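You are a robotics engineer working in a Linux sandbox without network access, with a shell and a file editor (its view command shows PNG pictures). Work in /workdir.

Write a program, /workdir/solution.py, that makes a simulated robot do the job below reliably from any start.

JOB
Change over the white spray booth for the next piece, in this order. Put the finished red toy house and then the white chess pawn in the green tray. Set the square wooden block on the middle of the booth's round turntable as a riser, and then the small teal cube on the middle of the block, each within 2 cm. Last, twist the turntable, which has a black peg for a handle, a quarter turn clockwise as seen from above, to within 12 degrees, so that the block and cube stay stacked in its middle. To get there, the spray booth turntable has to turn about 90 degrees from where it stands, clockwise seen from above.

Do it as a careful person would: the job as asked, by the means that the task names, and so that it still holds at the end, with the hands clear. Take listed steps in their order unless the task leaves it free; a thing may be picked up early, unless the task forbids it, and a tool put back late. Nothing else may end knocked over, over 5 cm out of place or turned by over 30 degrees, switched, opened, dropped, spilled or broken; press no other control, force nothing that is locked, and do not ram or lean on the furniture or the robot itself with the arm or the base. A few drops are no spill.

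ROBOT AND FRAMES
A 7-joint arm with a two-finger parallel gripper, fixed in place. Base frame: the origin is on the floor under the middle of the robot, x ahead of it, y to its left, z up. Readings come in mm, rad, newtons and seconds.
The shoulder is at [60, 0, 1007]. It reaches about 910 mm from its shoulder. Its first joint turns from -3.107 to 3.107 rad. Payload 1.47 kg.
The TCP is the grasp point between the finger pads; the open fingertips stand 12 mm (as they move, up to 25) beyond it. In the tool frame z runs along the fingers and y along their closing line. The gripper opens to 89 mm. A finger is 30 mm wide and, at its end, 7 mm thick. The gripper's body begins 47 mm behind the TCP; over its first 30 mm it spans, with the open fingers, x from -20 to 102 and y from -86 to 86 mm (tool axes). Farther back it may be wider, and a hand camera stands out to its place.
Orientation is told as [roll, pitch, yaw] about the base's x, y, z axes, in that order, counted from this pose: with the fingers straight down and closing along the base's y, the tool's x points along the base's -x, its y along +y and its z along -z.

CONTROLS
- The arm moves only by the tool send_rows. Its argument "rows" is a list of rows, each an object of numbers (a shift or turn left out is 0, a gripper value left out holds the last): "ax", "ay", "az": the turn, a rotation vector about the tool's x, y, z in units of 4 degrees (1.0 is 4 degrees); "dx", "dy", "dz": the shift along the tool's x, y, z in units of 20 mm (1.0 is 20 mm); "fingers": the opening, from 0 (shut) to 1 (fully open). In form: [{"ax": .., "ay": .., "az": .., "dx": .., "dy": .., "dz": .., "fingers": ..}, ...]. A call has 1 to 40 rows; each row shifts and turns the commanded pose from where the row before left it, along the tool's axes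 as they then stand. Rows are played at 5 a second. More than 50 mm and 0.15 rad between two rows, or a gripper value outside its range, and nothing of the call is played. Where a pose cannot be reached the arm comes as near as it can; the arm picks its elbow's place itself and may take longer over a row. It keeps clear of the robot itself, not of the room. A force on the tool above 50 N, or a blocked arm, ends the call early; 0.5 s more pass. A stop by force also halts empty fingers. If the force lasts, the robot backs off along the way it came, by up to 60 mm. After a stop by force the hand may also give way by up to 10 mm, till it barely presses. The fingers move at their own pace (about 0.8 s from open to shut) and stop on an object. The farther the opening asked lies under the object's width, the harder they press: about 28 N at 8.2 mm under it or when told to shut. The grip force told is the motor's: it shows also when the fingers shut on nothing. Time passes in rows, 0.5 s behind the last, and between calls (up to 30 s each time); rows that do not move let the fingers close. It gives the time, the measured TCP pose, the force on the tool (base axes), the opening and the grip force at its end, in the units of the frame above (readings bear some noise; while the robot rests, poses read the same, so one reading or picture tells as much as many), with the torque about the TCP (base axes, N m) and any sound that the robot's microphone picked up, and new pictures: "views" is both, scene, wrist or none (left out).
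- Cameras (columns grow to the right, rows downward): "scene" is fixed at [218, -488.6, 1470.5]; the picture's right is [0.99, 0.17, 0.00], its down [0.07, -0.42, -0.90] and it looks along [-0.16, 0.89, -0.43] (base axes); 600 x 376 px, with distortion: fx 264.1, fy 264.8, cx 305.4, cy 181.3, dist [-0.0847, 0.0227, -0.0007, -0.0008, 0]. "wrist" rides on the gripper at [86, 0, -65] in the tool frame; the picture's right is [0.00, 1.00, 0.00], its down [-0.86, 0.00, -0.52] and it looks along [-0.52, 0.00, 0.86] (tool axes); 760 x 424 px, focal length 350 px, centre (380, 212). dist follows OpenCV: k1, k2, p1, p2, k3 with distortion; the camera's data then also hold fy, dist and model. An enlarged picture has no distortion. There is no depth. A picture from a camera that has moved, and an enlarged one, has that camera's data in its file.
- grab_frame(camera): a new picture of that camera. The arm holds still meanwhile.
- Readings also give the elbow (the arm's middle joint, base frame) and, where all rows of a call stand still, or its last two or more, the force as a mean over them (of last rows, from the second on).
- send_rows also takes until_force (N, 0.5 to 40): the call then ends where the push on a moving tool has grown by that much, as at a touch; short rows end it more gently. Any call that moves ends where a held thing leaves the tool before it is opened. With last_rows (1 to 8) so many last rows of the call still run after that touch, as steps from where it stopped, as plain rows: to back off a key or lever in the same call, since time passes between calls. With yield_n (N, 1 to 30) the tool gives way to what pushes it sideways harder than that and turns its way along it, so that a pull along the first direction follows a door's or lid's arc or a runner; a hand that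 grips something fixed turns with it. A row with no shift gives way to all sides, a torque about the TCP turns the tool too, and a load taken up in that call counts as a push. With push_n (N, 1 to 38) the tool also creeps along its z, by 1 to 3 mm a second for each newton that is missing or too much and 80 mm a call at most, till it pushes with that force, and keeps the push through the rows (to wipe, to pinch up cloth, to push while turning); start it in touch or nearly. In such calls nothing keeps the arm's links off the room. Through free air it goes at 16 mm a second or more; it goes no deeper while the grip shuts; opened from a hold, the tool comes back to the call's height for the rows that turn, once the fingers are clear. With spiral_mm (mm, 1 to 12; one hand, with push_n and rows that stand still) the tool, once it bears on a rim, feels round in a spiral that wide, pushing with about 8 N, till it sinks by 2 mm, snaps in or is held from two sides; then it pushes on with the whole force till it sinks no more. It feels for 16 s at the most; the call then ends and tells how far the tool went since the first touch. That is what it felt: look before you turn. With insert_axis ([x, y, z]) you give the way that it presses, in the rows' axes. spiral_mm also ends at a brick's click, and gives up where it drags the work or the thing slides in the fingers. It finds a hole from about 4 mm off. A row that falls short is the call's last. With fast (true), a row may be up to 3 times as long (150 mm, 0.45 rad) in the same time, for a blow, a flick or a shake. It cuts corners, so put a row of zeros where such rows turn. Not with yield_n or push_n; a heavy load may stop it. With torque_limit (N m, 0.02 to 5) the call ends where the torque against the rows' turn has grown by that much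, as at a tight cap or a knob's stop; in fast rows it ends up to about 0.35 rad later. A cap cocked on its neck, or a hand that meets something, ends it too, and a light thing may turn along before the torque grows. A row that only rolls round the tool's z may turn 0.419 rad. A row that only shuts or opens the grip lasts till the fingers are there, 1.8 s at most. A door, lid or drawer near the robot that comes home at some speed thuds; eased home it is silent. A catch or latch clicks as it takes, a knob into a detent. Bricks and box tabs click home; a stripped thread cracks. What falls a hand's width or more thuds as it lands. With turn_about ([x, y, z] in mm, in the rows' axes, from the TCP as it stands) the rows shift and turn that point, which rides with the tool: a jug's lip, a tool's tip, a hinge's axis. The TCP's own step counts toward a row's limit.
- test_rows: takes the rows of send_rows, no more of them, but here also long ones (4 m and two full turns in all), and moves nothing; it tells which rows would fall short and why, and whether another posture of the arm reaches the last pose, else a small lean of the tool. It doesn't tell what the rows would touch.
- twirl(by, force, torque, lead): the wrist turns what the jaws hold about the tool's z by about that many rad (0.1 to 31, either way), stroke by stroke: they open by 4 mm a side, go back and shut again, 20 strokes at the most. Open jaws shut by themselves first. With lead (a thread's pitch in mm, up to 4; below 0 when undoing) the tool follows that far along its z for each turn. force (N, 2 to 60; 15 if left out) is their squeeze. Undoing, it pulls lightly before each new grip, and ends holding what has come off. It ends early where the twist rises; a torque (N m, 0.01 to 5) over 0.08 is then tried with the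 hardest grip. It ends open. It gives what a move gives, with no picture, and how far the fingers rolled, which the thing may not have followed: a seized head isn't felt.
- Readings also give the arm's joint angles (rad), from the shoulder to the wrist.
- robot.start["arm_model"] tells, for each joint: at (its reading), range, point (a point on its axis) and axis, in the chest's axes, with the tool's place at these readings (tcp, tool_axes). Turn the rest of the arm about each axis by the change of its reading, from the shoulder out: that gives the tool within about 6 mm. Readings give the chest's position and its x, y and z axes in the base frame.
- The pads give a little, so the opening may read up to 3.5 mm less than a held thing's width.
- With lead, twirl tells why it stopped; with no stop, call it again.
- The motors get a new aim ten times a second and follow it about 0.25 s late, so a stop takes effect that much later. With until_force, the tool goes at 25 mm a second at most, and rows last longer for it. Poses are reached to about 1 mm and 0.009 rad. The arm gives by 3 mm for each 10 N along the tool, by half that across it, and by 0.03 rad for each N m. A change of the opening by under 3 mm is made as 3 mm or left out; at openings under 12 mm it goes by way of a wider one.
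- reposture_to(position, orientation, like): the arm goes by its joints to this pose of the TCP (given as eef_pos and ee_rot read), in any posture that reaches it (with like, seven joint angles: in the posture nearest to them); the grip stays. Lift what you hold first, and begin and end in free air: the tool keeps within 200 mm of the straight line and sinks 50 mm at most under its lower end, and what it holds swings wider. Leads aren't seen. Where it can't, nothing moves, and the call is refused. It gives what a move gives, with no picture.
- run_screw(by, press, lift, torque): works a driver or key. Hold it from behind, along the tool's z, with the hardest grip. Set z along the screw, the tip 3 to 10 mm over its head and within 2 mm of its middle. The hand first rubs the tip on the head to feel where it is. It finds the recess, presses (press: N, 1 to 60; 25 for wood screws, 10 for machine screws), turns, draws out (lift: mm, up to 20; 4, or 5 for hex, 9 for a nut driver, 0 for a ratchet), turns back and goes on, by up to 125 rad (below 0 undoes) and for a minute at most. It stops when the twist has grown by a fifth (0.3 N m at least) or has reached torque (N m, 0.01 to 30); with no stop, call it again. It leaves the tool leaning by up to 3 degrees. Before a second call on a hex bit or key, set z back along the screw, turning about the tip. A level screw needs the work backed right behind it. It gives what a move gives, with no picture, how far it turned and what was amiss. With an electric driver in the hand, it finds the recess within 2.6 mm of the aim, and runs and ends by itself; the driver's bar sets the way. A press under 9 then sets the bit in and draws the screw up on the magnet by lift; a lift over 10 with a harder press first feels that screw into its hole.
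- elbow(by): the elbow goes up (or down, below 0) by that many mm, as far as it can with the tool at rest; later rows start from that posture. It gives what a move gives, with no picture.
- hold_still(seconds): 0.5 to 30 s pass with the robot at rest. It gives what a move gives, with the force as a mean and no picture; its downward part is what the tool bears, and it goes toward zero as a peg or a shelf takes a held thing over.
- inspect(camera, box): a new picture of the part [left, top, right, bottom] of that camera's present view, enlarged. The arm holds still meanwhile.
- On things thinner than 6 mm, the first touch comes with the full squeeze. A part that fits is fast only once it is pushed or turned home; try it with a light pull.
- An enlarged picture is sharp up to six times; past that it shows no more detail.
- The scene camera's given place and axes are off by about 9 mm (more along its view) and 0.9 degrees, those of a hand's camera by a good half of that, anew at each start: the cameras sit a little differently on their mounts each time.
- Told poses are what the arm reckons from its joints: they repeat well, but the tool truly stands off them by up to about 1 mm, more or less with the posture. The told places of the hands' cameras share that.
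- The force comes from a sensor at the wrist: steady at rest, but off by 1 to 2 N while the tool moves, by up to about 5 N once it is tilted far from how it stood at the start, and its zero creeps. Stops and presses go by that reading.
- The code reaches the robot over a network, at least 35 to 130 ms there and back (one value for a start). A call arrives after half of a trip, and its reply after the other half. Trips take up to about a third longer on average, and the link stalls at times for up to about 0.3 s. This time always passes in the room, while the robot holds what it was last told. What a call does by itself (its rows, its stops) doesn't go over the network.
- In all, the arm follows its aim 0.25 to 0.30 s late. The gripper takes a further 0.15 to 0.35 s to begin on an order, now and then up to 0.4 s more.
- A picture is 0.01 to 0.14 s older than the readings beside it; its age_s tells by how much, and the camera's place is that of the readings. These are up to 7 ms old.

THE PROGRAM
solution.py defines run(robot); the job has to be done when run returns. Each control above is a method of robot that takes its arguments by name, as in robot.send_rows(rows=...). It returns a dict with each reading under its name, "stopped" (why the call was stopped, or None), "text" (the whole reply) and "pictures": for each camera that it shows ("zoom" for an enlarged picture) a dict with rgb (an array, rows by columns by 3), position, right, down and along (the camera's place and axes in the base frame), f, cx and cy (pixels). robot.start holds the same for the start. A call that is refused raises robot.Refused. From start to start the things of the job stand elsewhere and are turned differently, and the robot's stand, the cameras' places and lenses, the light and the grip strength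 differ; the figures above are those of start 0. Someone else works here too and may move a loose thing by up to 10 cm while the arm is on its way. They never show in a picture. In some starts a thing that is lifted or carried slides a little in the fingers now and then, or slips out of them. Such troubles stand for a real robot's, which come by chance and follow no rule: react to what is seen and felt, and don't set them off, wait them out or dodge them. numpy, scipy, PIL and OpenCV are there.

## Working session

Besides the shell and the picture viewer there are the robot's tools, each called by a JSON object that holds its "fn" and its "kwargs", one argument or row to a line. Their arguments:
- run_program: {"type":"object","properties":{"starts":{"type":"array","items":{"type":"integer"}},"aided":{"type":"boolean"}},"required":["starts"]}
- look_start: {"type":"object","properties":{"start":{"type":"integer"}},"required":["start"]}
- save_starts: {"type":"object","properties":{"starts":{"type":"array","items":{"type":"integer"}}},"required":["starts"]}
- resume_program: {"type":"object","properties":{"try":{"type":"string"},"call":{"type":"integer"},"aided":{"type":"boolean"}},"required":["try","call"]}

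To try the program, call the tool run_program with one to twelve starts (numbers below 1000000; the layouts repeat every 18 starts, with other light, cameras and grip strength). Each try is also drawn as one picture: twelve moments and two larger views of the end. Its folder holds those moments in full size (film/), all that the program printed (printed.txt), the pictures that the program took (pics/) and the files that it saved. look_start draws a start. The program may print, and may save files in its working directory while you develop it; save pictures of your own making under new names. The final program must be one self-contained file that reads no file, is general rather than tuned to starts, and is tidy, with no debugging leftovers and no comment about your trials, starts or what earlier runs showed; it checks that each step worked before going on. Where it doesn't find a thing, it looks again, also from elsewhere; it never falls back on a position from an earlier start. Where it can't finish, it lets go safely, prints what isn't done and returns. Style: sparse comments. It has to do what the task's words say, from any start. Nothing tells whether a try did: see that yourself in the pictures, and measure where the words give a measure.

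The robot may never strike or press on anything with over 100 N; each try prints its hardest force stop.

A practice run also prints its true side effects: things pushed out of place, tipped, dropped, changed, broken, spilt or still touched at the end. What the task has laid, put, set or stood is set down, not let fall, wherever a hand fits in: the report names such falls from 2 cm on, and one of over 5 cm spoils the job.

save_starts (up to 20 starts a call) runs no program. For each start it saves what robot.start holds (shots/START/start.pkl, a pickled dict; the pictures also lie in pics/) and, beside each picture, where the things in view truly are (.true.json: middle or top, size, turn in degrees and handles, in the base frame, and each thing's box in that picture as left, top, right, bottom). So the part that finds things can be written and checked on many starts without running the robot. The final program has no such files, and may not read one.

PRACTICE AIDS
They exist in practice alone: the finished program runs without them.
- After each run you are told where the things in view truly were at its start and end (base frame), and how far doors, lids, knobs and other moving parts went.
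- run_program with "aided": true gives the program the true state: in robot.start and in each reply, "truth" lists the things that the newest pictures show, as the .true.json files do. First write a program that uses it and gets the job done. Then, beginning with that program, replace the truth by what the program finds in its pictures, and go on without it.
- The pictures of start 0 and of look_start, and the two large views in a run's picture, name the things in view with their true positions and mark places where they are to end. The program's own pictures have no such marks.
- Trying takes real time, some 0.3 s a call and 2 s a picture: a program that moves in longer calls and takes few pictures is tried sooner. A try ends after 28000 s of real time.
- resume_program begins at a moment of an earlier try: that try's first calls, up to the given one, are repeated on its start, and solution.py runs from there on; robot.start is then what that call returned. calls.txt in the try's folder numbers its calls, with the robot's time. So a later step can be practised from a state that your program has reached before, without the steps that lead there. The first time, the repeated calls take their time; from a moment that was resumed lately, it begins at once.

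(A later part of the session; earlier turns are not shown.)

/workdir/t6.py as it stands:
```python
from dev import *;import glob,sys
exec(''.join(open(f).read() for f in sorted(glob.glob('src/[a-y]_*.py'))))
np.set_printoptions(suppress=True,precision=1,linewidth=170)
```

```bash
cd /workdir && cat src/d_plan.py src/e_planner.py
```

```text
# ---------------------------------------------------------------- planning
# A pose is (x, y, z, heading, tilt) of the TCP. Bodies are balls: (x, y, z, radius, least gap,
# wanted gap). Obstacles are upright boxes: (x, y, yaw, half x, half y, rounding, bottom, top).

STAND_MAST = (-120, 170, 0, 30, 30, 30, 0, 1700)
HOVER = 62.0
# Should they slip, block and cube must not fall far enough to tumble, while house and pawn
# must not be left dangling low enough to catch the tray.
CLEARANCE = {HOUSE: 45.0, PAWN: 45.0, BLOCK: 18.0, CUBE: 18.0}
NO_SWIVEL = (1, 1, 0, 1, 1, 1, 1)


class ArmModel:
    def __init__(self, start):
        model = start["arm_model"]
        chest, origin = np.array(start["chest axes"]), np.array(start["chest position"])
        self.at, self.range = np.array(model["at"]), np.array(model["range"])
        self.points = np.array(model["point"]) @ chest + origin
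        self.axes = unit(np.array(model["axis"]) @ chest)
        self.tcp = np.array(model["tcp"]) @ chest + origin
        self.tool = (np.array(model["tool_axes"]) @ chest).T
        self.cross = np.cross(np.eye(3), self.axes[:, None])
        self.shoulder = self.points[1]

    def forward(self, q):
        """TCP, tool axes, and each joint's point and axis, for many postures at once."""
        turn, shift = np.broadcast_to(np.eye(3), (len(q), 3, 3)), np.zeros((len(q), 3))
        points, axes = [], []
        for k, angle in enumerate((q - self.at).T[..., None, None]):
            points.append(turn @ self.points[k] + shift)
            axes.append(turn @ self.axes[k])
            cross = self.cross[k]
            turn = turn @ (np.eye(3) + np.sin(angle) * cross + (1 - np.cos(angle)) * (cross @ cross))
            shift = points[-1] - turn @ self.points[k]
        return turn @ self.tcp + shift, turn @ self.tool, np.stack(points, 1), np.stack(axes, 1)

    def track(self, q, poses, steps, free=1.0):
        """Postures near q that reach the poses, and what is left of the error in mm."""
        wanted = tool_axes(poses[:, 3], poses[:, 4])
        for k in range(steps + 1):
            tcp, tool, points, axes = self.forward(q)
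            error = np.hstack([poses[:, :3] - tcp, 150 * np.cross(tool, wanted, axis=1).sum(2)])
            if k == steps:
                return q, np.linalg.norm(error, axis=1)
            slopes = np.concatenate([np.cross(axes, tcp[:, None] - points), 300 * axes], 2)
            slopes = slopes * np.reshape(free, (-1, 1))
            system = slopes.transpose(0, 2, 1) @ slopes + 200 * np.eye(6)
            step = (slopes @ np.linalg.solve(system, error[..., None]))[..., 0]
            q = q + step * 0.5 / np.maximum(np.abs(step).max(1, keepdims=True), 0.5)

    def radial(self, points):
        return np.arctan2(points[..., 1] - self.shoulder[1], points[..., 0] - self.shoulder[0])

    def solve(self, poses):
        """Postures with the elbow on top."""
        q = np.tile([0, -0.2, 0, 2.1, 0, 1.2, 0], (len(poses), 1))
        q[:, 0] = self.radial(poses)
        q[:, 5] -= poses[:, 4]
        q[:, 6] = q[:, 0] - poses[:, 3]
        return self.track(q, poses, 14, NO_SWIVEL)

    def slack(self, q, error):
        """1 where the joints have room to move; below 0 at a limit, stretched or folded up."""
        room = np.minimum(q - self.range[:, 0], self.range[:, 1] - q).min(1)
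        terms = (room - 0.05) / 0.2, (q[:, 3] - 0.6) / 0.4, (q[:, 1] + 1.3) / 0.3, (4 - error) / 2
        return np.min(np.broadcast_arrays(*terms), 0)

    def balls(self, q):
        _, tool, points, axes = self.forward(q)
        elbow, wrist, forearm = points[:, 3], points[:, 5], axes[:, 4]
        corner = wrist - tool[..., 2] * 3 + np.cross(axes[:, 5], tool[..., 2]) * -76
        flange = corner + tool[..., 2] * 70
        balls = [(corner, 53), (flange, 44), ((corner + wrist) / 2, 50), ((flange + wrist) / 2, 48),
                 *[(elbow - aside * axes[:, 3], 66) for aside in (0, 45, 90)]]
        # The forearm bends aside to hold the wrist from one end of its axis.
        for back, aside, radius in ((0, -22, 48), (0, 25, 48), (0, 66, 50), (55, 66, 48), (70, 10, 50),
                                    (110, 58, 48), (160, 28, 52), (215, 0, 50), (270, 0, 52), (330, 0, 60)):
            balls.append((wrist - back * forearm - aside * axes[:, 5], radius))
        return np.stack([np.c_[p, np.tile([r, 10, 45], (len(q), 1))] for p, r in balls], 1)


def hand_balls(opening):
    tip, half = fingertip(opening), opening / 2
    body = [(0, 0, -140, 46), (-36, 0, -74, 25), (-36, 0, -98, 25), (90, 0, -70, 28), (60, 0, -95, 18)]
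    fingers = []
    for side in (-1, 1):
        body += [(0, side * 28, -70, 29), (0, side * 22, -105, 36),
                 (0, side * (half + 14), tip - 48, 15), (0, side * (half * 0.6 + 46), -62, 15)]
        fingers += [(x, side * (half + 3.5), tip - back, 4) for x in (-12, -4, 4, 12) for back in (3, 10)]
        fingers += [(x, side * (half + 5), tip - back, 6.5) for x in (-10, 0, 10) for back in (20, 32)]
    return (np.c_[body, np.tile([2, 16], (len(body), 1))],
            np.c_[fingers, np.tile([0, 10], (len(fingers), 1))])


def thing_balls(thing):
    radius = 5.0
    x, y = thing.rest.size[:2] / 2 - radius + 1
    if thing.rest.period:
        ring = [p for p in cuboid(np.linspace(-x, x, 4), np.linspace(-y, y, 4), [radius])
                if abs(p[0]) > x - 1 or abs(p[1]) > y - 1]
    else:
        ring = lathe((x, radius), sides=8)
    return np.c_[ring @ spin(thing.yaw).T + thing.position, np.tile([radius, 0, 14], (len(ring), 1))]


def thing_boxes(thing):
    (x, y, z), (a, b) = thing.position, thing.rest.size[:2] / 2
    if thing.kind is not TRAY:
        return [(x, y, thing.yaw, a, b, 0 if thing.rest.period else a, z, thing.top())]
    walls = [((s * (a - 3), 0), (3, b)) for s in (-1, 1)] + [((0, s * (b - 3)), (a, 3)) for s in (-1, 1)]
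    return [(*(spin(thing.yaw)[:2, :2] @ at + [x, y]), thing.yaw, *half, 0, z, thing.top())
            for at, half in walls]


def furniture_boxes(booth, doubt):
    """Floors and walls; the side walls are thickened by the doubt in the booth's place."""
    def box(us, vs, zs):
        middle = booth.base(np.mean(us), np.mean(vs), 0)
        return (*middle[:2], booth.angle, np.ptp(us) / 2, np.ptp(vs) / 2, 0, *zs)

    deep, tall = (BOOTH_U, 400), (BENCH_Z, 1370)
    floors = [box((BENCH_U - 5, 400), (-2000, 2000), (0, BENCH_Z)),
              box(deep, (-BOOTH_V, BOOTH_V), (BENCH_Z, BOOTH_Z))]
    side = np.array([BOOTH_V - 14 - doubt, BOOTH_V + 2 + doubt])
    walls = [box(deep, side, tall), box(deep, -side, tall),
             box((BACK_U, 400), (-BOOTH_V, BOOTH_V), tall),
             box((BOOTH_U - 12, 400), (-side[1], side[1]), (HEADER_Z, 1370)),
             box((BOOTH_U - 35, BOOTH_U), (-240 - doubt, -200 + doubt), (1305, 1355)),
             # The bench right of the booth is taken up by the sprayer and the press.
             box((BOOTH_U - 40, 400), (-1200, 4 - BOOTH_V + doubt), (BENCH_Z, 1120))]
    return floors, walls


def beside(x, y, box):
    """Level distance from a box, below 0 within its outline."""
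    bx, by, yaw, a, b, rounding = np.float32(box[:6])
    dx, dy, c, s = x - bx, y - by, np.cos(yaw), np.sin(yaw)
    du, dv = np.abs(c * dx + s * dy) - (a - rounding), np.abs(c * dy - s * dx) - (b - rounding)
    return outside(du, dv) - rounding


def outside(a, b):
    return np.hypot(np.maximum(a, 0), np.maximum(b, 0)) + np.minimum(np.maximum(a, b), 0)


def ease(balls, boxes):
    """Per leading index: 1 with all wanted gaps kept, 0 at a least gap, below 0 when too close."""
    x, y, z, radius, least, wanted = np.moveaxis(balls.astype(np.float32), -1, 0)
    gaps = np.min([outside(beside(x, y, box), np.maximum(box[6] - z, z - box[7]))
                   for box in np.float32(boxes)], 0)
    return np.minimum(((gaps - radius - least) / (wanted - least)).min(-1), 1)


def frames(poses):
    return poses[:, :3], tool_axes(poses[:, 3], poses[:, 4])


def carried(balls, places, axes):
    """Balls given in the tool frame, at each of the tool's places."""
    out = np.tile(balls, (len(places), 1, 1))
    out[..., :3] = balls[:, :3] @ axes.transpose(0, 2, 1) + places[:, None]
    return out


def penalty(easiness):
    return (1 - np.minimum(easiness, 1)) ** 2 + 20 * np.maximum(-easiness, 0) + 5 * (easiness < 0)


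def span(a, b):
    """Length of a move, with turns counted as the hand's rim sweeps them."""
    return np.linalg.norm((b - a) * [1, 1, 1, 220, 220], axis=-1)


def raised(poses, height):
    return poses + np.multiply.outer(height, [0, 0, 1, 0, 0])


def skimming(poses, balls, boxes, clearance):
    """The poses at the heights that take the balls just over the boxes, by even slopes."""
    x, y, z, radius = np.moveaxis(np.float32(carried(balls, *frames(poses))[..., :4]), -1, 0)
    tops = np.max([box[7] - 1.5 * np.maximum(beside(x, y, box) - radius - 12, 0)
                   for box in boxes], 0)
    return raised(poses, (np.maximum(tops, BENCH_Z) + radius - z).max(1) + clearance)


def grip_pose(point, floor, width, heading, tilt):
    """The pose that takes a point between the pads with the fingertips clear of the floor."""
    axes, tip = tool_axes(heading, tilt), fingertip(width)
    height = max(point[2] + (tip - 11) * np.cos(tilt),
                 floor + 3.5 + tip * np.cos(tilt) + 15 * np.sin(tilt))
    behind = np.r_[axes[:2, 2], 0] * (tip - 11)
    return np.r_[(point - behind)[:2], height, heading, tilt]


def turned(poses, centre, angle):
    """Poses turned about an upright axis."""
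    out = np.array(poses, float)
    out[..., :3] = (out[..., :3] - centre) @ spin(angle).T + centre
    out[..., 3] += angle
    return out


def between(corners, step):
    """Poses along a chain of straight moves, at most a step apart, without the first."""
    return np.vstack([np.linspace(a, b, int(span(a, b) // step) + 2)[1:]
                      for a, b in zip(corners, corners[1:])])


def subdivided(corners, steps):
    return np.concatenate([corners[:1]] + [np.linspace(a, b, steps + 1)[1:]
                                           for a, b in zip(corners, corners[1:])])


def length(paths):
    return np.linalg.norm(np.diff(paths, axis=0), axis=-1).sum(0)


def disc(centre, radius):
    grid = np.mgrid[-radius:radius + 1:2, -radius:radius + 1:2].reshape(2, -1).T
    return grid[np.hypot(*grid.T) <= radius] + centre[:2]


class Scene:
    """Where the booth and the things were last seen."""

    def __init__(self, booth):
        self.booth, self.doubt, self.things = booth, 90.0, {}

    def centre(self):
        return self.booth.base(0, 0, TABLE_Z)

    def boxes(self, without=()):
        return [box for kind, thing in self.things.items() if kind not in without
                for box in thing_boxes(thing)]

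    def support(self, kind, spots):
        """The height at which a thing of that kind would stand at each spot, or NaN."""
        spots = np.c_[spots[:, :2], np.zeros(len(spots))]
        u, v, _ = self.booth.local(spots).T
        if kind is TABLE:
            return np.full(len(spots), TABLE_Z - TABLE.rests[0].size[2])
        if kind is PEG:
            return np.where(np.abs(np.hypot(u, v) - PEG_ORBIT) < 8, TABLE_Z, np.nan)
        z = np.where((u > BOOTH_U) & (np.abs(v) < BOOTH_V), BOOTH_Z, BENCH_Z)
        z[np.hypot(u, v) < TABLE_R] = TABLE_Z
        if kind is not TRAY:
            for under in (TRAY, BLOCK):
                thing = self.things.get(under)
                if thing and under is not kind:
                    top = thing.position[2] + TRAY_FLOOR if under is TRAY else thing.top()
                    z[thing.covers(spots)] = top
        return np.where((u > BENCH_U - 5) & (u < BACK_U) & (v < BENCH_V), z, np.nan)


@dataclass
class Grip:
    thing: Thing
    pose: np.ndarray
    width: float
    opening: float
    cost: float = 0.0

    def in_tool(self, points):
        return (points - self.pose[:3]) @ tool_axes(*self.pose[3:])

    def load(self):
        """The gripped thing as balls in the tool frame."""
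        balls = thing_balls(self.thing)
        return np.c_[self.in_tool(balls[:, :3]), balls[:, 3:]]

    def thing_at(self, pose):
        turn = pose[3] - self.pose[3]
        position = pose[:3] + spin(turn) @ (self.thing.position - self.pose[:3])
        return Thing(self.thing.kind, self.thing.rest, position, self.thing.yaw + turn)


class Planner:
    """Chooses poses and paths that keep the arm off the furniture and the things."""

    UNSAFE = 5.0

    def __init__(self, arm, scene):
        self.arm, self.scene, self.random = arm, scene, np.random.default_rng(0)
        self.shunned = []

    def nearness(self, poses, others):
        return sum(np.exp(-(span(other, poses) / 130) ** 2) for other in others)

    def above(self, poses, height=HOVER):
        """Raised poses; in the booth they lean back, which keeps the wrist under the header."""
        hover, depth = raised(poses, height), self.scene.booth.local(poses[..., :3])[..., 0]
        hover[..., 4] += 10 * DEG * height / HOVER * ramp(depth, BOOTH_U, -60)
        return hover

    def hand_cost(self, tool, opening, load=None, floor=None, without=()):
        """With a floor the fingertips work just above it; without, they pass over all things."""
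        floors, walls = furniture_boxes(self.scene.booth, self.scene.doubt)
        body, tips = hand_balls(opening)
        tips = tips if load is None else np.vstack([tips, load])
        boxes = floors + walls + self.scene.boxes(without)
        if floor is None:
            tips[:, 5] += 8
            near = boxes + [(0, 0, 0, 3000, 3000, 0, 0, BENCH_Z + 45)]
        else:
            near = [box for box in boxes if box[7] > floor + 1]
        return (penalty(ease(carried(body, *tool), boxes))
                + penalty(ease(carried(tips, *tool), near)))

    def arm_cost(self, q, error=0.0):
        floors, walls = furniture_boxes(self.scene.booth, self.scene.doubt)
        # Through its straight position the wrist may flip over and bring the elbow down.
        wrist_bend = np.minimum((q[:, 5] + 0.15) / 0.65, (2.0 - q[:, 5]) / 0.3)
        return (penalty(self.arm.slack(q, error)) + penalty(wrist_bend)
                + 1.5 * penalty(ease(self.arm.balls(q), floors + walls + [STAND_MAST])))

    def tracked_cost(self, q, stages):
        """The arm's cost at each stage, as it would follow the stages from the postures q."""
        postures, errors = [], []
        for stage in stages:
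            q, error = self.arm.track(q, stage, 2)
            postures.append(q)
            errors.append(error)
        return self.arm_cost(np.vstack(postures), np.hstack(errors)).reshape(stages.shape[:2])

    def landing_cost(self, poses, opening, load, floor, without):
        """The cost of coming straight down onto each pose."""
        hand = [self.hand_cost(frames(raised(poses, height)), opening, load, floor, without)
                for height in (0, 25)]
        hover = self.above(poses)
        hand.append(self.hand_cost(frames(hover), opening, load, None, without))
        cost = np.max(hand, 0)
        hopeful = np.argsort(cost)[:400]
        arm = np.full(len(poses), 2 * self.UNSAFE)
        stages = np.linspace(hover[hopeful], poses[hopeful], 3)
        arm[hopeful] = self.tracked_cost(self.arm.solve(stages[0])[0], stages).max(0)
        return (cost + arm + 0.08 * (poses[:, 3] - self.arm.radial(poses)) ** 2
                + self.nearness(hover, self.shunned))

    def grips(self, thing, tight=False):
        """The safe ways to take a thing, best first; tight ones also reach over a low step."""
        radial, floor, grips = self.arm.radial(thing.position), thing.position[2] + 6 * tight, []
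        for (axis, width, point, cost), spare in itertools.product(
                thing.rest.grips, (14, 8) if tight else (26, 14)):
            turns = np.arange(0, 360, 15) if thing.rest.period == 0 else np.array([-90, 90])
            headings = radial + wrap(thing.yaw + axis + turns * DEG - radial)
            slides = (0, -1, 1, -1.8, 1.8) if tight else (0, -1, 1)
            options = cuboid(headings, np.arange(10, 61, 5) * DEG, slides)
            point, opening = thing.position + spin(thing.yaw) @ point, min(width + spare, OPEN)
            poses = np.array([grip_pose(point + spin(heading)[:, 0] * slide * width / 5,
                                        floor, width, heading, tilt)
                              for heading, tilt, slide in options])
            risks = self.landing_cost(poses, opening, None, floor, [thing.kind])
            depth = fingertip(width) - np.sum((point - poses[:, :3]) * frames(poses)[1][..., 2], 1)
            costs = (risks + cost + 0.3 * np.abs(options[:, 2]) + (poses[:, 4] - 0.45) ** 2
                     + (26 - spare) / 48 + np.maximum(4 - depth, 0) / 3)
            grips += [Grip(thing, poses[k], width, opening, costs[k])
                      for k in np.flatnonzero(risks < self.UNSAFE)]
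        if not grips and not tight:
            return self.grips(thing, True)
        return sorted(grips, key=lambda grip: grip.cost)

    def placing(self, grip, spots):
        """The best pose to set a gripped thing down at one of the spots (x, y, z, cost)."""
        radial, offset = self.arm.radial(spots[0]), grip.pose[:3] - grip.thing.position
        poses = np.array([[*spot[:3] + spin(heading - grip.pose[3]) @ offset, heading, grip.pose[4]]
                          for spot in spots for heading in radial + np.arange(-90, 91, 12) * DEG])
        costs = self.landing_cost(poses, grip.width + 14, grip.load(), spots[0, 2], [grip.thing.kind])
        total = (costs + np.repeat(spots[:, 3], len(poses) // len(spots))
                 + 0.04 * (poses[:, 3] - grip.pose[3]) ** 2)
        best = np.argmin(np.where(costs < self.UNSAFE, total, np.inf))
        return (total[best], poses[best]) if costs[best] < self.UNSAFE else (np.inf, None)

    def best_grip(self, thing, spots):
        """The grip that is best both for taking a thing and for setting it down, or None."""
        tilts, best, least = set(), None, np.inf
        for grip in self.grips(thing):
            if grip.cost < least and grip.pose[4] not in tilts:
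                tilts.add(grip.pose[4])
                total = grip.cost + self.placing(grip, spots)[0]
                if total < least:
                    best, least = grip, total
        return best

    def stroke(self, peg, angle):
        """The best grip on the peg for turning the turntable by that angle, or None."""
        grips = self.grips(peg)[:250]
        if not grips:
            return None
        poses = np.array([grip.pose for grip in grips])
        arc = np.array([turned(poses, self.scene.centre(), a) for a in np.linspace(0, angle, 10)])
        stages = np.concatenate([[self.above(poses)], arc, [self.above(arc[-1])]])
        costs = self.tracked_cost(self.arm.solve(stages[0])[0], stages).max(0)
        costs += np.max([self.hand_cost(frames(stage), grips[0].opening, None, TABLE_Z,
                                        [PEG, BLOCK, CUBE]) for stage in stages[2::3]], 0)
        best = np.argmin(np.where(costs < self.UNSAFE, 2 * costs + [grip.cost for grip in grips], np.inf))
        return grips[best] if costs[best] < self.UNSAFE else None

    def viewpoints(self, point, distance, camera, here, opening, load, used):
        """Poses that show a point from about that far, best first, unlike the used ones."""
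        position, axes = camera
        headings = self.arm.radial(point) + np.arange(-105, 106, 15) * DEG
        options = np.array(list(itertools.product(
            headings, np.arange(10, 61, 10) * DEG, (0.85, 1, 1.2), (-0.3, -0.1))))
        heading, tilt, reach, row = options.T
        tool = tool_axes(heading, tilt)
        rays = (tool @ unit(axes[2] + row[:, None] * axes[1])[..., None])[..., 0]
        eyes = point - rays * (reach * distance)[:, None]
        poses = np.c_[eyes - tool @ position, heading, tilt]
        sight = np.linspace(point, eyes, 8, axis=1)[:, 2:]
        sight = np.dstack([sight, np.broadcast_to([0, 0, 60], sight.shape)])
        costs = self.hand_cost(frames(poses), opening, load) + self.arm_cost(*self.arm.solve(poses))
        total = (2 * costs + penalty(ease(sight, furniture_boxes(self.scene.booth, 0)[1]))
                 + 2 * (np.arccos(-rays[:, 2]) - 0.4) ** 2 + 3 * (reach - 1) ** 2
                 + 0.1 * (heading - self.arm.radial(poses)) ** 2 + span(here, poses) / 1000)
        if load is not None:
            total += 3 * (row > -0.2) + self.carrying_cost(poses)
        total += 2 * self.nearness(poses, used + self.shunned)
        return [poses[k] for k in np.argsort(total)[:3] if costs[k] < self.UNSAFE]

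    def carrying_cost(self, poses):
        """Things are carried low and well in from the edge of the bench."""
        u, _, z = np.moveaxis(self.scene.booth.local(poses[..., :3]), -1, 0)
        return (z - BENCH_Z) / 100 + 3 * (np.maximum(BENCH_U + 200 - u, 0) / 200) ** 2

    def improve(self, stations, spread, judge, rounds):
        """Draws sets of stations, ever closer round those that the judge finds cheapest."""
        best = mean = stations
        for _ in range(rounds):
            drawn = mean[:, None] + spread[:, None] * self.random.normal(size=(len(mean), 60, 5))
            drawn[:, 0], drawn[:, 1] = best, mean
            order = np.argsort(judge(drawn)[0])
            best, elite = drawn[:, order[0]], drawn[:, order[:8]]
            mean, spread = elite.mean(1), 0.6 * elite.std(1) + 0.4 * spread
        return best[:, None]

    def route(self, here, joints, goal, opening, breadth):
        """Postures for the empty hand, to be joined by even moves of the joints, or None."""
        even = np.linspace(joints, self.arm.solve(goal[None])[0][0], 4)
        steps = int(np.clip(span(here, goal) / 70 + 2, 3, 12))

        def rate(postures):
            q = subdivided(postures, steps)
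            tool = self.arm.forward(np.vstack(q))[:2]
            risks = self.arm_cost(np.vstack(q)) + self.hand_cost(tool, opening)
            risks, places = risks.reshape(q.shape[:2]), tool[0].reshape(*q.shape[:2], 3)
            total = risks[1:].max(0) + 2 * risks.mean(0) + length(places) / 600 + length(q) / 5
            return total, risks[:, 0], postures[:, 0]

        def judge(stations):
            postures = np.repeat(even[:, None], stations.shape[1], 1)
            q = self.arm.track(np.vstack(postures[1:3]), np.vstack(stations), 6, NO_SWIVEL)[0]
            postures[1:3] = q.reshape(2, -1, 7)
            return rate(postures)

        risks = rate(even[:, None])[1]
        allowed = max(self.UNSAFE, risks[0] + 0.5)
        if breadth == 1 and risks.max() < min(allowed, max(risks[0], risks[-1]) + 0.1):
            return even[3:]
        spread = np.tile([30, 30, 30, 0.2, 0.15], (2, 1)) * breadth
        stations = self.improve(np.linspace(here, goal, 4)[1:3], spread, judge, 4 + breadth)
        _, risks, postures = judge(stations)
        return postures[1:] if risks.max() < allowed else None

    def haul(self, here, goal, grip, breadth):
        """Poses that carry a thing so low that a slip does little harm, or None."""
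        floors, walls = furniture_boxes(self.scene.booth, 0)
        balls = np.vstack([*hand_balls(grip.width), grip.load()])
        ground, clearance = floors + self.scene.boxes(), CLEARANCE[grip.thing.kind]

        def judge(stations):
            poses = subdivided(stations, int(np.clip(span(here, goal) / 70 + 2, 3, 9)))
            shape, poses = poses.shape[:2], skimming(np.vstack(poses), balls, ground, clearance)
            q, error = self.arm.solve(poses)
            risks = self.arm_cost(q, error) + penalty(ease(carried(balls, *frames(poses)), walls))
            risks, poses, q = risks.reshape(shape), poses.reshape(*shape, 5), q.reshape(*shape, 7)
            risks[1:] += penalty((0.9 - np.abs(np.diff(q, axis=0)).max(2)) / 0.4)
            exposure = self.carrying_cost(poses) + 3 * (poses[..., 4] - grip.pose[4]) ** 2
            return (risks.max(0) + 2 * risks.mean(0) + exposure.mean(0) + exposure.max(0) / 2
                    + length(poses[..., :3]) / 500 + length(q) / 8), risks[:, 0]

        level = np.c_[np.linspace(here, goal, 4)[:, :4], np.full(4, grip.pose[4])]
        spread = np.array([[0, 0, 0, 0, 0.06], *[[35, 35, 0, 0.2, 0.06]] * 2, [0, 0, 0, 0, 0.06]])
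        stations = self.improve(self.above(level, clearance), spread * breadth, judge, 8 + breadth)
        if judge(stations)[1].max() > self.UNSAFE:
            return None
        low = np.vstack([stations[0], between(stations[:, 0], 16)])
        return between(np.vstack([here, skimming(low, balls, ground, clearance), goal]), 30)
```

```bash
cd /workdir && cat src/f_job.py
```

```text
# ---------------------------------------------------------------- acting

class Setback(Exception):
    """A step did not work this time; the job looks again and has another go."""


class Blocked(Setback):
    pass


class Hand:
    """The robot's calls, and what they last told. Moves return False if they fell short."""

    def __init__(self, robot):
        self.robot, self.arm, self.grip = robot, ArmModel(robot.start), None
        self.note(robot.start)
        picture = robot.start["pictures"]["wrist"]
        self.camera = ((picture["position"] - self.position) @ self.axes,
                       np.array([picture[key] for key in ("right", "down", "along")]) @ self.axes)

    def note(self, reply):
        self.position, self.joints = np.array(reply["eef_pos"]), np.array(reply["joint angles"])
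        self.axes = Rotation.from_euler("xyz", reply["ee_rot"]).as_matrix() @ FINGERS_DOWN
        self.width, self.stopped = reply["gripper_width"], reply.get("stopped")
        about = self.arm.radial(self.position) - self.joints[4] - self.joints[6]
        heading = about + wrap(bearing(self.axes[:, 1]) + np.pi / 2 - about)
        self.pose = np.r_[self.position, heading, np.arctan2(self.axes[2, 0], -self.axes[2, 2])]
        return not self.stopped and not self.dropped()

    def dropped(self):
        return bool(self.grip) and (self.width < 0.3 * self.grip.width
                                    or "left the tool" in (self.stopped or ""))

    def load(self):
        return self.grip.load() if self.grip else None

    def parts(self):
        return [part @ self.axes.T + self.position
                for part in finger_parts(self.width) + knuckle_parts(self.width)]

    def send(self, places, axes, **limits):
        rows = []
        for start, end, old, new in zip([self.position, *places], places, [self.axes, *axes], axes):
            shift = (end - start) @ old / 20
            turn = Rotation.from_matrix(old.T @ new).as_rotvec() / (4 * DEG)
            rows.append(dict(zip(("dx", "dy", "dz", "ax", "ay", "az"), map(float, [*shift, *turn]))))
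        return all(self.note(self.robot.send_rows(rows=rows[first:first + 40], **limits))
                   for first in range(0, len(rows), 40))

    def follow(self, corners, step, **limits):
        """Moves the tool through the poses in straight lines."""
        return self.send(*frames(between(np.vstack([self.pose, corners]), step)), **limits)

    def hop(self, posture):
        """Moves the joints evenly to a posture, which leaves the elbow no choice."""
        (place,), (axes,) = self.arm.forward(posture[None])[:2]
        orientation = Rotation.from_matrix(axes @ FINGERS_DOWN).as_euler("xyz")
        try:
            return self.note(self.robot.reposture_to(
                position=place.tolist(), orientation=orientation.tolist(), like=posture.tolist()))
        except self.robot.Refused:
            self.stopped = None
            return False

    def carry(self, poses):
        """Moves gently through the poses, setting the elbow right whenever it has drifted."""
        postures, first = self.arm.solve(poses)[0], 0
        for last, posture in enumerate(postures, 1):
            if last < len(poses) and np.abs(posture - postures[first]).max() < 0.4:
                continue
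            if not self.send(*frames(poses[first:last])):
                return False
            planned, actual = self.arm.balls(np.array([posture, self.joints]))
            if np.linalg.norm(planned - actual, axis=1).max() > 25 and not self.hop(posture):
                return False
            first = last
        return True

    def fingers(self, opening):
        if abs(opening - self.width) > 3:
            self.note(self.robot.send_rows(rows=[{"fingers": min(opening / OPEN, 1.0)}]))

    def picture(self):
        self.note(self.robot.hold_still(seconds=0.5))
        return self.robot.grab_frame(camera="wrist")["pictures"]["wrist"]


class Job:
    STEPS = {HOUSE: "put the house in the tray", PAWN: "put the pawn in the tray",
             BLOCK: "set the block on the turntable", CUBE: "set the cube on the block",
             PEG: "turn the turntable"}
    BASES = {HOUSE: TRAY, PAWN: TRAY, BLOCK: TABLE, CUBE: BLOCK, PEG: TABLE}
    # Places (u, v) from which, taken together, the whole work area is seen.
    STATIONS = ((0, 0), (-230, 170), (-150, 390), (-230, -170), (-230, 0), (60, 150), (60, -150),
                (-230, -350), (-10, 400))

    def __init__(self, robot):
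        self.hand = Hand(robot)
        self.scene = self.planner = self.goal_angle = None
        self.tolerance, self.giving_up = 12.0, False
        self.camera_shifts, self.centres = [], []
        self.lost = {TABLE, PEG, TRAY, BLOCK, CUBE, HOUSE, PAWN}
        self.seen = set()      # in the last picture
        self.checked = set()   # seen since the hand last touched anything
        self.tumbled = set()   # may lie on a side
        self.fallen = set()    # dropped and not set down since

    # Moving

    def go(self, goal):
        hand, planner = self.hand, self.planner
        for breadth in (1, 2, 3):
            if hand.grip:
                way = planner.haul(hand.pose, goal, hand.grip, breadth)
                arrived = way is not None and hand.carry(way)
            else:
                way = planner.route(hand.pose, hand.joints, goal, hand.width, breadth)
                arrived = way is not None and all(map(hand.hop, way))
            self.check_hold()
            if arrived:
                return
            if way is not None and hand.stopped:
                break
        planner.shunned.append(goal)
        raise Blocked("the way was not free")

    def rise(self):
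        """Goes up to hovering height, if the hand is below it."""
        hand = self.hand
        below = np.nan_to_num(self.scene.support(CUBE, hand.position[None])[0], nan=BENCH_Z)
        missing = min(below + 40 + HOVER - hand.position[2], HOVER)
        if missing > 5:
            hand.follow([self.planner.above(hand.pose, missing)], 10)

    def check_hold(self):
        hand = self.hand
        if not hand.dropped():
            return
        thing, hand.grip = hand.grip.thing_at(hand.pose), None
        self.rise()
        hand.fingers(OPEN)
        height = self.scene.support(thing.kind, thing.position[None])[0]
        thing.position[2] = np.nan_to_num(height, nan=BENCH_Z)
        self.scene.things[thing.kind] = thing
        for state in (self.lost, self.tumbled, self.fallen):
            state.add(thing.kind)
        self.checked.clear()
        raise Setback(f"the {thing.kind.name} slipped out")

    # Looking

    def view(self, picture):
        hand, shifts = self.hand, self.camera_shifts
        if not hand.grip and len(shifts) < 4:
            shift, confidence = camera_shift(View(picture), hand.position, hand.axes, hand.width)
            if confidence > 0.78:
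                shifts.append(shift)
        view = View(picture, hand.axes @ np.median(shifts or [np.zeros(3)], 0))
        view.hide(hand.parts(), 6 if shifts else 25)
        if hand.grip:
            view.hide([hand.grip.in_tool(part) @ hand.axes.T + hand.position
                       for part in hand.grip.thing.parts()], 18)
        return view

    def match(self, view, kind, centre, radius, least):
        """The best match near a place, of those that are good enough and well in view."""
        rests = kind.rests if kind in self.tumbled else kind.rests[:1]
        found = search(view, kind, rests, self.scene.support, disc(centre, radius))
        least, in_view = (0.7 * least, 0.6) if kind in (TRAY, TABLE) else (least, 0.85)
        return next((thing for thing in found if thing.score > least and thing.share > in_view), None)

    def sight(self, view, kind, least):
        """A thing as this picture shows it, or None: where it was, or else where it has gone."""
        old = self.scene.things.get(kind)
        if kind in self.lost:
            return self.match(view, kind, self.scene.centre(), 620, least)
        if old is None:
            return None
        same = refine(view, old, (10, 6, 4, 2, 2))
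        if same.score < 0.75 or kind in self.tumbled:
            better = self.match(view, kind, old.position, 130, least)
            if better and better.score > same.score - 0.02:
                return better
        if same.score < 0.5:
            return None
        return same if same.share > (0.55 if kind is TRAY else 0.85) else old

    def observe(self, least=0.7):
        """Takes a picture and brings the scene up to date with it."""
        picture, scene = self.hand.picture(), self.scene
        self.check_hold()
        view, self.seen = self.view(picture), set()
        if len(self.centres) < 3 and not self.hand.grip:
            table = self.match(view, TABLE, scene.centre(), 10 + 2 * scene.doubt, least)
            if table:
                self.centres.append(table.position)
                table.position = np.mean(self.centres, 0)
                scene.booth, scene.doubt = Booth(*table.position[:2], scene.booth.angle), 0.0
                scene.things[TABLE] = table
                self.lost.discard(TABLE)
        for kind in () if TABLE in self.lost else (PEG, TRAY, BLOCK, CUBE, HOUSE, PAWN):
            thing = self.sight(view, kind, least)
            if thing:
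                scene.things[kind] = thing
                self.seen.add(kind)
        self.lost -= self.seen
        self.checked |= self.seen
        view.cache.clear()
        return view

    def look_at(self, point, distance, used, least):
        hand = self.hand
        for pose in self.planner.viewpoints(point, distance, hand.camera, hand.pose, hand.width,
                                            hand.load(), used):
            used.append(pose)
            with suppress(Blocked):
                self.go(pose)
                return self.observe(least)
        return None

    def find(self, kind):
        """Looks where the thing was, then from other sides, then everywhere, until it is seen."""
        self.seen.discard(kind)
        old, used = self.scene.things[kind].middle(), []
        stations = sorted((self.scene.booth.base(u, v, BENCH_Z + 20) for u, v in self.STATIONS),
                          key=lambda point: np.linalg.norm(point - old))
        looks = [(old, 230), (old, 300)] + [(point, 300) for point in stations]
        for count, (least, (point, distance)) in enumerate(itertools.product((0.7, 0.58), looks)):
            self.look_at(point, distance, used, least)
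            if kind in self.seen:
                return self.scene.things[kind]
            self.tumbled.add(kind)
            if count:
                self.lost.add(kind)
        raise Failed(f"the {kind.name} was not found")

    def first_views(self):
        """The first pictures: the hand turns on the spot until they show the booth."""
        hand = self.hand
        views = [self.view(hand.robot.start["pictures"]["wrist"])]
        way = np.sign(hand.arm.radial(hand.pose) - hand.pose[3])
        while find_booth(views) is None:
            if len(views) > 5 or not hand.follow([hand.pose + [0, 0, 0, way * 40 * DEG, 0]], 25):
                raise Failed("the booth was not found")
            views.append(self.view(hand.picture()))
        return views

    def survey(self):
        views, used = self.first_views(), []
        booth = find_booth(views)
        self.scene = scene = Scene(booth)
        self.planner = Planner(self.hand.arm, scene)
        for least, (u, v) in itertools.product((0.7, 0.58), self.STATIONS):
            view = self.look_at(scene.booth.base(u, v, BENCH_Z + 20), 310, used, least)
            views += [view] if view else []
            booth = find_booth(views) or booth
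            known = booth if TABLE in self.lost else scene.booth
            scene.booth = Booth(known.x, known.y, booth.angle)
            if not self.lost:
                self.find(PEG)
                self.goal_angle = self.peg_angle() - np.pi / 2
                return
        raise Failed("not found: " + ", ".join(sorted(kind.name for kind in self.lost)))

    # Judging

    def peg_angle(self):
        return bearing(self.scene.things[PEG].position - self.scene.centre())

    def stands_on(self, kind, base):
        things = self.scene.things
        if kind not in things or base not in things:
            return False
        position, under = things[kind].position, things[base]
        if base is TRAY:
            return under.covers(position, 8) and position[2] < BENCH_Z + 15
        return under.covers(position) and abs(position[2] - under.top()) < 5

    def done(self, kind):
        base = self.BASES[kind]
        if self.goal_angle is None or {kind, base} & self.lost or kind in self.fallen:
            return False
        if kind is PEG:
            return abs(wrap(self.peg_angle() - self.goal_angle)) < 5 * DEG
        if base is TRAY or not self.stands_on(kind, base):
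            return self.stands_on(kind, base)
        thing = self.scene.things[kind]
        miss = np.linalg.norm((thing.position - self.scene.things[base].position)[:2])
        return thing.rest is kind.rests[0] and miss < self.tolerance

    def undone(self):
        return [kind for kind in self.STEPS if not self.done(kind)]

    def destination(self, kind):
        """What a thing is to be set on now, and the spots (x, y, z, cost) for it."""
        booth, base = self.scene.booth, self.BASES[kind]
        if self.giving_up or kind is not self.undone()[0]:
            spots = booth.base(*cuboid((-225, -195), np.arange(-160, 170, 40), [BENCH_Z]).T)
            crowding = sum(np.exp(-np.sum((spots - thing.position) ** 2, 1) / 110 ** 2)
                           for thing in self.scene.things.values() if thing.kind is not kind)
            distance = np.linalg.norm(spots - self.hand.position, axis=1)
            return None, np.c_[spots, distance / 300 + 3 * crowding]
        under = self.scene.things[base]
        if base is not TRAY:
            return base, np.r_[under.position[:2], under.top(), 0][None]
        x, y, _ = grid = cuboid(np.arange(-60, 61, 20), (-22, 0, 22), [TRAY_FLOOR]).T
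        spots = grid.T @ spin(under.yaw).T + under.position
        u, v, _ = booth.local(spots).T
        overhang = ramp(np.maximum(BENCH_U - u, v - BENCH_V), -50, -10)
        return base, np.c_[spots, 3 * overhang + ((np.abs(x) - 35) / 80) ** 2 + (y / 60) ** 2]

    # Handling

    def moved_since(self, before):
        return max(np.linalg.norm(self.scene.things[kind].position - thing.position)
                   for kind, thing in before.items())

    def aim(self, kind, choose):
        """Hovers over a thing, and returns the grip for it as a last picture shows it."""
        things = self.scene.things
        for _ in range(4):
            grip, before = choose(things[kind]), dict(things)
            if grip is None:
                self.fallen.discard(kind)
                self.find(kind)
                raise Setback(f"no room to take the {kind.name}")
            self.go(self.planner.above(grip.pose))
            self.observe()
            if kind not in self.seen:
                self.find(kind)
                continue
            thing, old = things[kind], grip.thing
            turn = wrap(thing.yaw - old.yaw, thing.rest.period) if thing.rest.period else 0
            if thing.rest is kind.rests[0]:
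                turn = wrap(turn, np.pi)
            if self.moved_since(before) < 9 and abs(turn) < 10 * DEG and thing.rest is old.rest:
                grip.thing, grip.pose = thing, turned(grip.pose, old.position, turn)
                grip.pose[:3] += thing.position - old.position
                return grip
        raise Setback(f"the {kind.name} was not seen well")

    def take(self, kind, choose):
        """Goes down on a thing and shuts the fingers on it."""
        hand, grip = self.hand, self.aim(kind, choose)
        hand.fingers(grip.opening)
        self.checked.clear()
        if hand.follow([raised(grip.pose, 45), grip.pose], 5, until_force=7):
            hand.fingers(0)
            leeway = 14 if kind in self.tumbled else 6
            if hand.width > 10 and abs(hand.width - grip.width) < leeway:
                grip.width = hand.width
                return grip
            hand.fingers(grip.opening)
        else:
            self.planner.shunned.append(self.planner.above(grip.pose))
        self.withdraw()
        self.find(kind)
        raise Setback(f"the {kind.name} was missed")

    def withdraw(self):
        if self.hand.follow([self.planner.above(self.hand.pose)], 10):
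            self.hand.fingers(OPEN)
        self.observe()

    def pick(self, kind):
        planner, spots = self.planner, self.destination(kind)[1]
        self.hand.grip = self.take(kind, lambda thing: planner.best_grip(thing, spots))
        del self.scene.things[kind]

    def set_down(self, pose):
        """From above the pose, lowers the held thing until it touches, and lets go."""
        hand, hover = self.hand, self.hand.pose
        self.checked.clear()
        if hand.follow([raised(pose, 16)], 4, until_force=5):
            hand.follow([raised(pose, -14)], 1.2, until_force=4)
        self.check_hold()
        if not hand.stopped or hand.position[2] > pose[2] + 22:
            self.planner.shunned.append(self.planner.above(pose))
            hand.follow([hover], 10)
            self.check_hold()
            return False
        grip, hand.grip = hand.grip, None
        self.scene.things[grip.thing.kind] = grip.thing_at(pose)
        self.fallen.discard(grip.thing.kind)
        hand.fingers(grip.width + 14)
        self.withdraw()
        return True

    def confirm(self, base, pose):
        """Makes sure, looking past the held thing, that what it is to stand on has not moved."""
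        before, lookout = dict(self.scene.things), self.planner.above(pose)
        if base is BLOCK:
            lookout = pose - np.r_[85 * spin(pose[3])[:, 0], 0, 0]
        self.go(lookout)
        self.observe()
        if base not in self.seen:
            self.find(base)
        if self.moved_since(before) > 8:
            raise Setback("things have moved")

    def place(self):
        """Carries the held thing to its place, sets it down and sees where it stands."""
        hand, kind = self.hand, self.hand.grip.thing.kind
        base, spots = self.destination(kind)
        pose = self.planner.placing(hand.grip, spots)[1]
        if pose is not None:
            if base in (TRAY, BLOCK):
                self.confirm(base, pose)
            approach = self.planner.above(pose, HOVER if base is TRAY else CLEARANCE[kind])
            if span(hand.pose, approach) > 10:
                self.go(approach)
            if self.set_down(pose):
                if kind not in self.seen:
                    self.find(kind)
                return
        if base in (TRAY, BLOCK):
            self.find(base)
        raise Setback(f"no place to set the {kind.name} down")

    def next_stroke(self):
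        """A long turn is made in two strokes, for the wrist's sake."""
        angle = wrap(self.goal_angle - self.peg_angle())
        return angle if abs(angle) < 60 * DEG else angle / 2

    def turn_table(self):
        hand = self.hand
        grip = self.take(PEG, lambda peg: self.planner.stroke(peg, self.next_stroke()))
        angle, peg, start = self.next_stroke(), grip.thing.position, hand.pose
        centre = peg - PEG_ORBIT * unit(peg - self.scene.centre())
        angles = np.linspace(0, angle, int(abs(angle) / (2.5 * DEG)) + 2)[1:]
        hand.follow([turned(start, centre, a) for a in angles], 20)
        angle = wrap(hand.pose[3] - start[3])
        for thing in self.scene.things.values():
            if thing.position[2] > TABLE_Z - 1:
                thing.position = spin(angle) @ (thing.position - centre) + centre
                thing.yaw += angle
        # From here on only a real fault is worth taking the stack apart again.
        self.tolerance = 17.0
        hand.fingers(grip.opening)
        self.withdraw()
        if PEG not in self.seen:
            self.find(PEG)

    def first_to_move(self, undone):
        """The thing that is due, or else one that has to be set aside before it can be taken."""
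        due, things = undone[0], self.scene.things
        if due is BLOCK and self.stands_on(CUBE, BLOCK):
            return CUBE
        near = [kind for kind in undone[1:] if kind is not PEG
                and np.linalg.norm(things[kind].position - things[due].position) < 100]
        return near[0] if near and not self.planner.grips(things[due]) else due

    def advance(self):
        """Does the next thing that is due; True once all is seen to be done."""
        undone = self.undone()
        doubtful = [kind for kind in (PEG, BLOCK, CUBE, TRAY, HOUSE, PAWN)
                    if kind in self.lost or not (undone or kind in self.checked)]
        if doubtful:
            self.find(doubtful[0])
        elif self.hand.grip:
            self.place()
        elif not undone:
            return True
        elif undone[0] is PEG:
            self.turn_table()
        else:
            self.pick(self.first_to_move(undone))
        return False

    def work(self):
        self.survey()
        setbacks = 0
        for _ in range(60):
            try:
                if self.advance():
                    return
            except Setback as setback:
                setbacks += 1
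                if setbacks > 12:
                    raise Failed(setback) from None
        raise Failed("the things did not stay in place")

    def let_go(self):
        """Sets a held thing down on the bench, or failing that straight below the hand."""
        hand, self.giving_up = self.hand, True
        for attempt in range(3):
            with suppress(Setback, Failed, hand.robot.Refused):
                if hand.grip and attempt < 2:
                    self.place()
                elif hand.grip:
                    thing = hand.grip.thing_at(hand.pose)
                    drop = self.scene.support(thing.kind, thing.position[None])[0] - thing.position[2]
                    if np.isfinite(drop):
                        self.set_down(raised(hand.pose, drop))


def run(robot):
    job = Job(robot)
    try:
        job.work()
    except (Failed, robot.Refused) as failure:
        job.let_go()
        print(f"Stopped: {failure}.")
        print("Not done: " + "; ".join(Job.STEPS[kind] for kind in job.undone()) + ".")
```

```bash
cd /workdir && cat z_dev.py; cat ed.py; cat t21.py
```

```text
# ---- DEV
import time as _time, traceback as _tb
np.set_printoptions(suppress=True, precision=1, linewidth=200)
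_NM = {'toy house': HOUSE, 'chess pawn': PAWN, 'wooden block': BLOCK, 'test cube': CUBE, 'green tray': TRAY}
_G = dict(truth={}, n=0, pics=0)
def _fp(p):
    b = _G['job'].scene.booth
    return f"{b.local(p[:3]).round()} h{np.degrees(p[3]-b.angle):.0f} t{np.degrees(p[4]):.0f}"
class _Robot:
    def __init__(s, r): s._r = r; s.start = r.start; s.Refused = r.Refused; s._t(r.start)
    def _t(s, rep):
        for t in rep.get('truth') or []: _G['truth'][t['name']] = t; _G['fresh'].add(t['name'])
    def __getattr__(s, k):
        f = getattr(s._r, k)
        def g(**a):
            _G['n'] += 1
            if _G['n'] > 600: raise RuntimeError('too many calls')
            cpu = _time.process_time()
            try: rep = f(**a)
            except s.Refused as e: print('!! REFUSED', k, e, np.round(a.get('like', []), 2).tolist()); raise
            if k == 'grab_frame': _G['fresh'] = set()
            s._t(rep); think = cpu - _G.get('cpu', cpu); _G['cpu'] = _time.process_time(); rep['think'] = think
            if k == 'reposture_to' and not rep['stopped']:
                A = _G['job'].hand.arm; b = A.balls(np.array([a['like'], rep['joint angles']])); off = np.linalg.norm(b[0] - b[1], axis=1).max()
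                extra = rep['t'] - _G['t'] - think - np.abs(np.array(rep['joint angles']) - _G['job'].hand.joints).max() / 0.92
                if off > 30 or extra > 2.6: print(f'!! HOP off {off:.0f} extra {extra:.1f}', np.round(a['like'], 2).tolist())
            _G['t'] = rep.get('t', _G.get('t', 0) + think + .15)
            _G['calls'].append((k, a, {x: y for x, y in rep.items() if x not in ('pictures', 'truth')}))
            if k == 'grab_frame' or k == 'inspect': _G['pics'] += 1
            if k == 'test_rows' and 'every row is in reach' not in rep['text']: print('   test_rows:', rep['text'][:300])
            if k in ('send_rows', 'reposture_to'):
                o = {x: y for x, y in a.items() if x == 'until_force'}
                print(f"   #{_G['n']} {k} n={len(a.get('rows', []))} {o} t={rep['t']} z={rep['eef_pos'][2]} w={rep['gripper_width']} F={rep['wrist_force']} q={np.round(rep['joint angles'], 2).tolist()}", (rep['stopped'] or '')[:60], *[('\n!! LEANT ' + l) for l in rep['text'].splitlines() if 'leant' in l])
            return rep
        return g
def _wrap(cls, name, pre=None, post=None):
    f = getattr(cls, name)
    def g(self, *a, **k):
        if pre: pre(self, *a, **k)
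        t = _time.process_time()
        try: r = f(self, *a, **k)
        except Setback as e:
            if not getattr(e, 'told', 0): print('!! SETBACK', name, e); e.told = 1
            raise
        if post: post(self, r, _time.process_time() - t, *a, **k)
        return r
    setattr(cls, name, g)
def _obs(j, r, dt, *a):
    T = _G['truth']; l = f"  pic{_G['pics']} {dt:.1f}s"
    for k in j.seen:
        if CHEAT: l += ' ' + k.name; continue
        t = j.scene.things[k]; l += f" | {k.name}{k.rests.index(t.rest) or ''} {t.score:.2f}{'' if t.share > .95 else f'/{t.share:.1f}'} {j.scene.booth.local(t.position).round().astype(int)}"
        tr = None
        for n, kk in _NM.items():
            if kk is k and n in T: tr = np.array(T[n]['centre'][:2]); yaw = T[n]['yaw']
        if 'spray booth turntable' in T:
            if k is TABLE: tr = np.array(T['spray booth turntable']['pivot'][:2])
            if k is PEG: tr = np.array(T['spray booth turntable']['handles'][0][:2])
        if tr is not None:
            l += f" e{j.scene.booth.local(np.r_[t.position[:2] - tr + [j.scene.booth.x, j.scene.booth.y], 0])[:2]}"
            if t.rest.period: l += f" {np.degrees(wrap(t.yaw - yaw * DEG, min(np.pi, t.rest.period))):.0f}"
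    print(l)
import pickle as _pk, copy as _cp
CHEAT = __CHEAT__
_real_picture = Hand.picture
def _picture(h):
    _G['fresh'] = set()
    pic = _real_picture(h); j = _G['job']
    ser = lambda t: (t.kind.name, t.kind.rests.index(t.rest), t.position.copy(), t.yaw)
    _G['data'].append(dict(n=_G['pics'], pic={k: v for k, v in pic.items() if k != 'rgb'}, position=h.position, axes=h.axes, width=h.width, pose=h.pose,
        held=h.grip and ser(h.grip.thing_at(h.pose)), truth=_cp.deepcopy(_G['truth']), fresh=set(_G['fresh']), booth=j.scene and (j.scene.booth.x, j.scene.booth.y, j.scene.booth.angle),
        things=j.scene and [ser(t) for t in j.scene.things.values()], lost=[k.name for k in j.lost], shifts=list(j.camera_shifts)))
    return pic
Hand.picture = _picture
def _cheat(j, least=0):
    view = j.view(j.hand.picture()); T = _G['truth']; sc = j.scene; j.seen = set()
    if 'spray booth turntable' in T:
        t = T['spray booth turntable']; sc.booth = Booth(*t['pivot'][:2], sc.booth.angle); sc.doubt = 0.0
        sc.things[TABLE] = Thing(TABLE, TABLE.rests[0], np.array([*t['pivot'][:2], 920.]))
        if 'spray booth turntable' in _G['fresh']:
            sc.things[PEG] = Thing(PEG, PEG.rests[0], np.array([*t['handles'][0][:2], 930.])); j.seen |= {TABLE, PEG}
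    for n, k in _NM.items():
        if n in _G['fresh'] and not (j.hand.grip and j.hand.grip.thing.kind is k):
            t = T[n]; z = t['foot_top_z']
            if t.get('tilt', 0) > 8 and not (k is CUBE and abs(wrap(t['tilt'], 90)) < 8):
                print('!! TIPPED', t); j.tumbled.add(k); m = j.match(view, k, np.array(t['centre']), 16, 0.3)
                if m: sc.things[k] = m; j.seen.add(k)
                continue
            sc.things[k] = Thing(k, k.rests[0], np.array([*t['centre'][:2], z[0]], float), t['yaw'] * DEG); j.seen.add(k)
    j.lost -= j.seen; j.checked |= j.seen
    return view
if CHEAT: Job.observe = _cheat
_wrap(Job, 'observe', post=_obs)
_wrap(Job, 'go', pre=lambda j, g: print('  go', _fp(g)), post=lambda j, r, dt, g: dt > 2 and print(f'   planned {dt:.1f}s'))
for _n in ('pick', 'place', 'find'): _wrap(Job, _n, pre=lambda j, k=None, _n=_n: print(_n.upper(), (k or j.hand.grip.thing.kind).name))
_wrap(Job, 'turn_table', pre=lambda j: print('TURN', np.degrees(wrap(j.goal_angle - j.peg_angle()))))
_wrap(Job, 'survey', post=lambda j, r, dt: print('SURVEY', j.scene.booth, np.degrees(j.scene.booth.angle), 'goal', np.degrees(j.goal_angle - j.scene.booth.angle), 'shifts', len(j.camera_shifts), np.round(np.median(j.camera_shifts or [np.zeros(3)], 0), 1)))
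_wrap(Job, '__init__', post=lambda j, r, dt, rob: _G.update(job=j))
_wrap(Planner, 'best_grip', post=lambda p, g, dt, *a: g and print(f'  grip {_fp(g.pose)} w{g.width} o{g.opening} cost {g.cost:.2f} {dt:.1f}s'))
_run = run
def run(robot):
    _G.update(truth={}, n=0, pics=0, t=0, cpu=_time.process_time(), fresh=set(), data=[], calls=[('start', {}, {x: y for x, y in robot.start.items() if x not in ('pictures', 'truth')})])
    import io, contextlib
    buf = io.StringIO()
    try:
        with contextlib.redirect_stdout(buf): _run(_Robot(robot))
    except Exception: buf.write(_tb.format_exc())
    _pk.dump(_G['data'], open('data.pkl', 'wb'))
    _pk.dump(_G['calls'], open('calls.pkl', 'wb'))
    open('log.txt', 'w').write(buf.getvalue())
    L = buf.getvalue().splitlines()
    print('; '.join([l[3:70].replace('SETBACK', '') for l in L if l.startswith(('!!', 'Not', 'Stopped', 'Traceback'))][:8]))
    print(f"calls {_G['n']} pics {_G['pics']} cpu {_time.process_time():.0f} mem {__import__('resource').getrusage(0).ru_maxrss >> 10}")
def edit(p,*pairs):
    s=open(p).read()
    for a,b in pairs:
        if isinstance(a,tuple):
            i=s.index(a[0]);j=s.index(a[1],i) if a[1] else len(s);s=s[:i]+b+s[j:];continue
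        assert s.count(a)==1,(s.count(a),a); s=s.replace(a,b)
    open(p,'w').write(s)
exec(open('/workdir/t6.py').read())
R=sys.argv[1]
D=pickle.load(open(R+'/data.pkl','rb'));B=Booth(*D[-1]['booth']);last={}
for d in D:
    for n in d['fresh']:
        t=d['truth'][n]
        if n in ('wooden block','test cube','toy house','chess pawn'):
            s=f"{B.local(t['centre']).round()} yaw {t['yaw']} tilt {t.get('tilt')} z {t['foot_top_z']}"
            if last.get(n)!=s: print(d['n'],n,s);last[n]=s
print(D[-1]['truth']['wooden block'])
```

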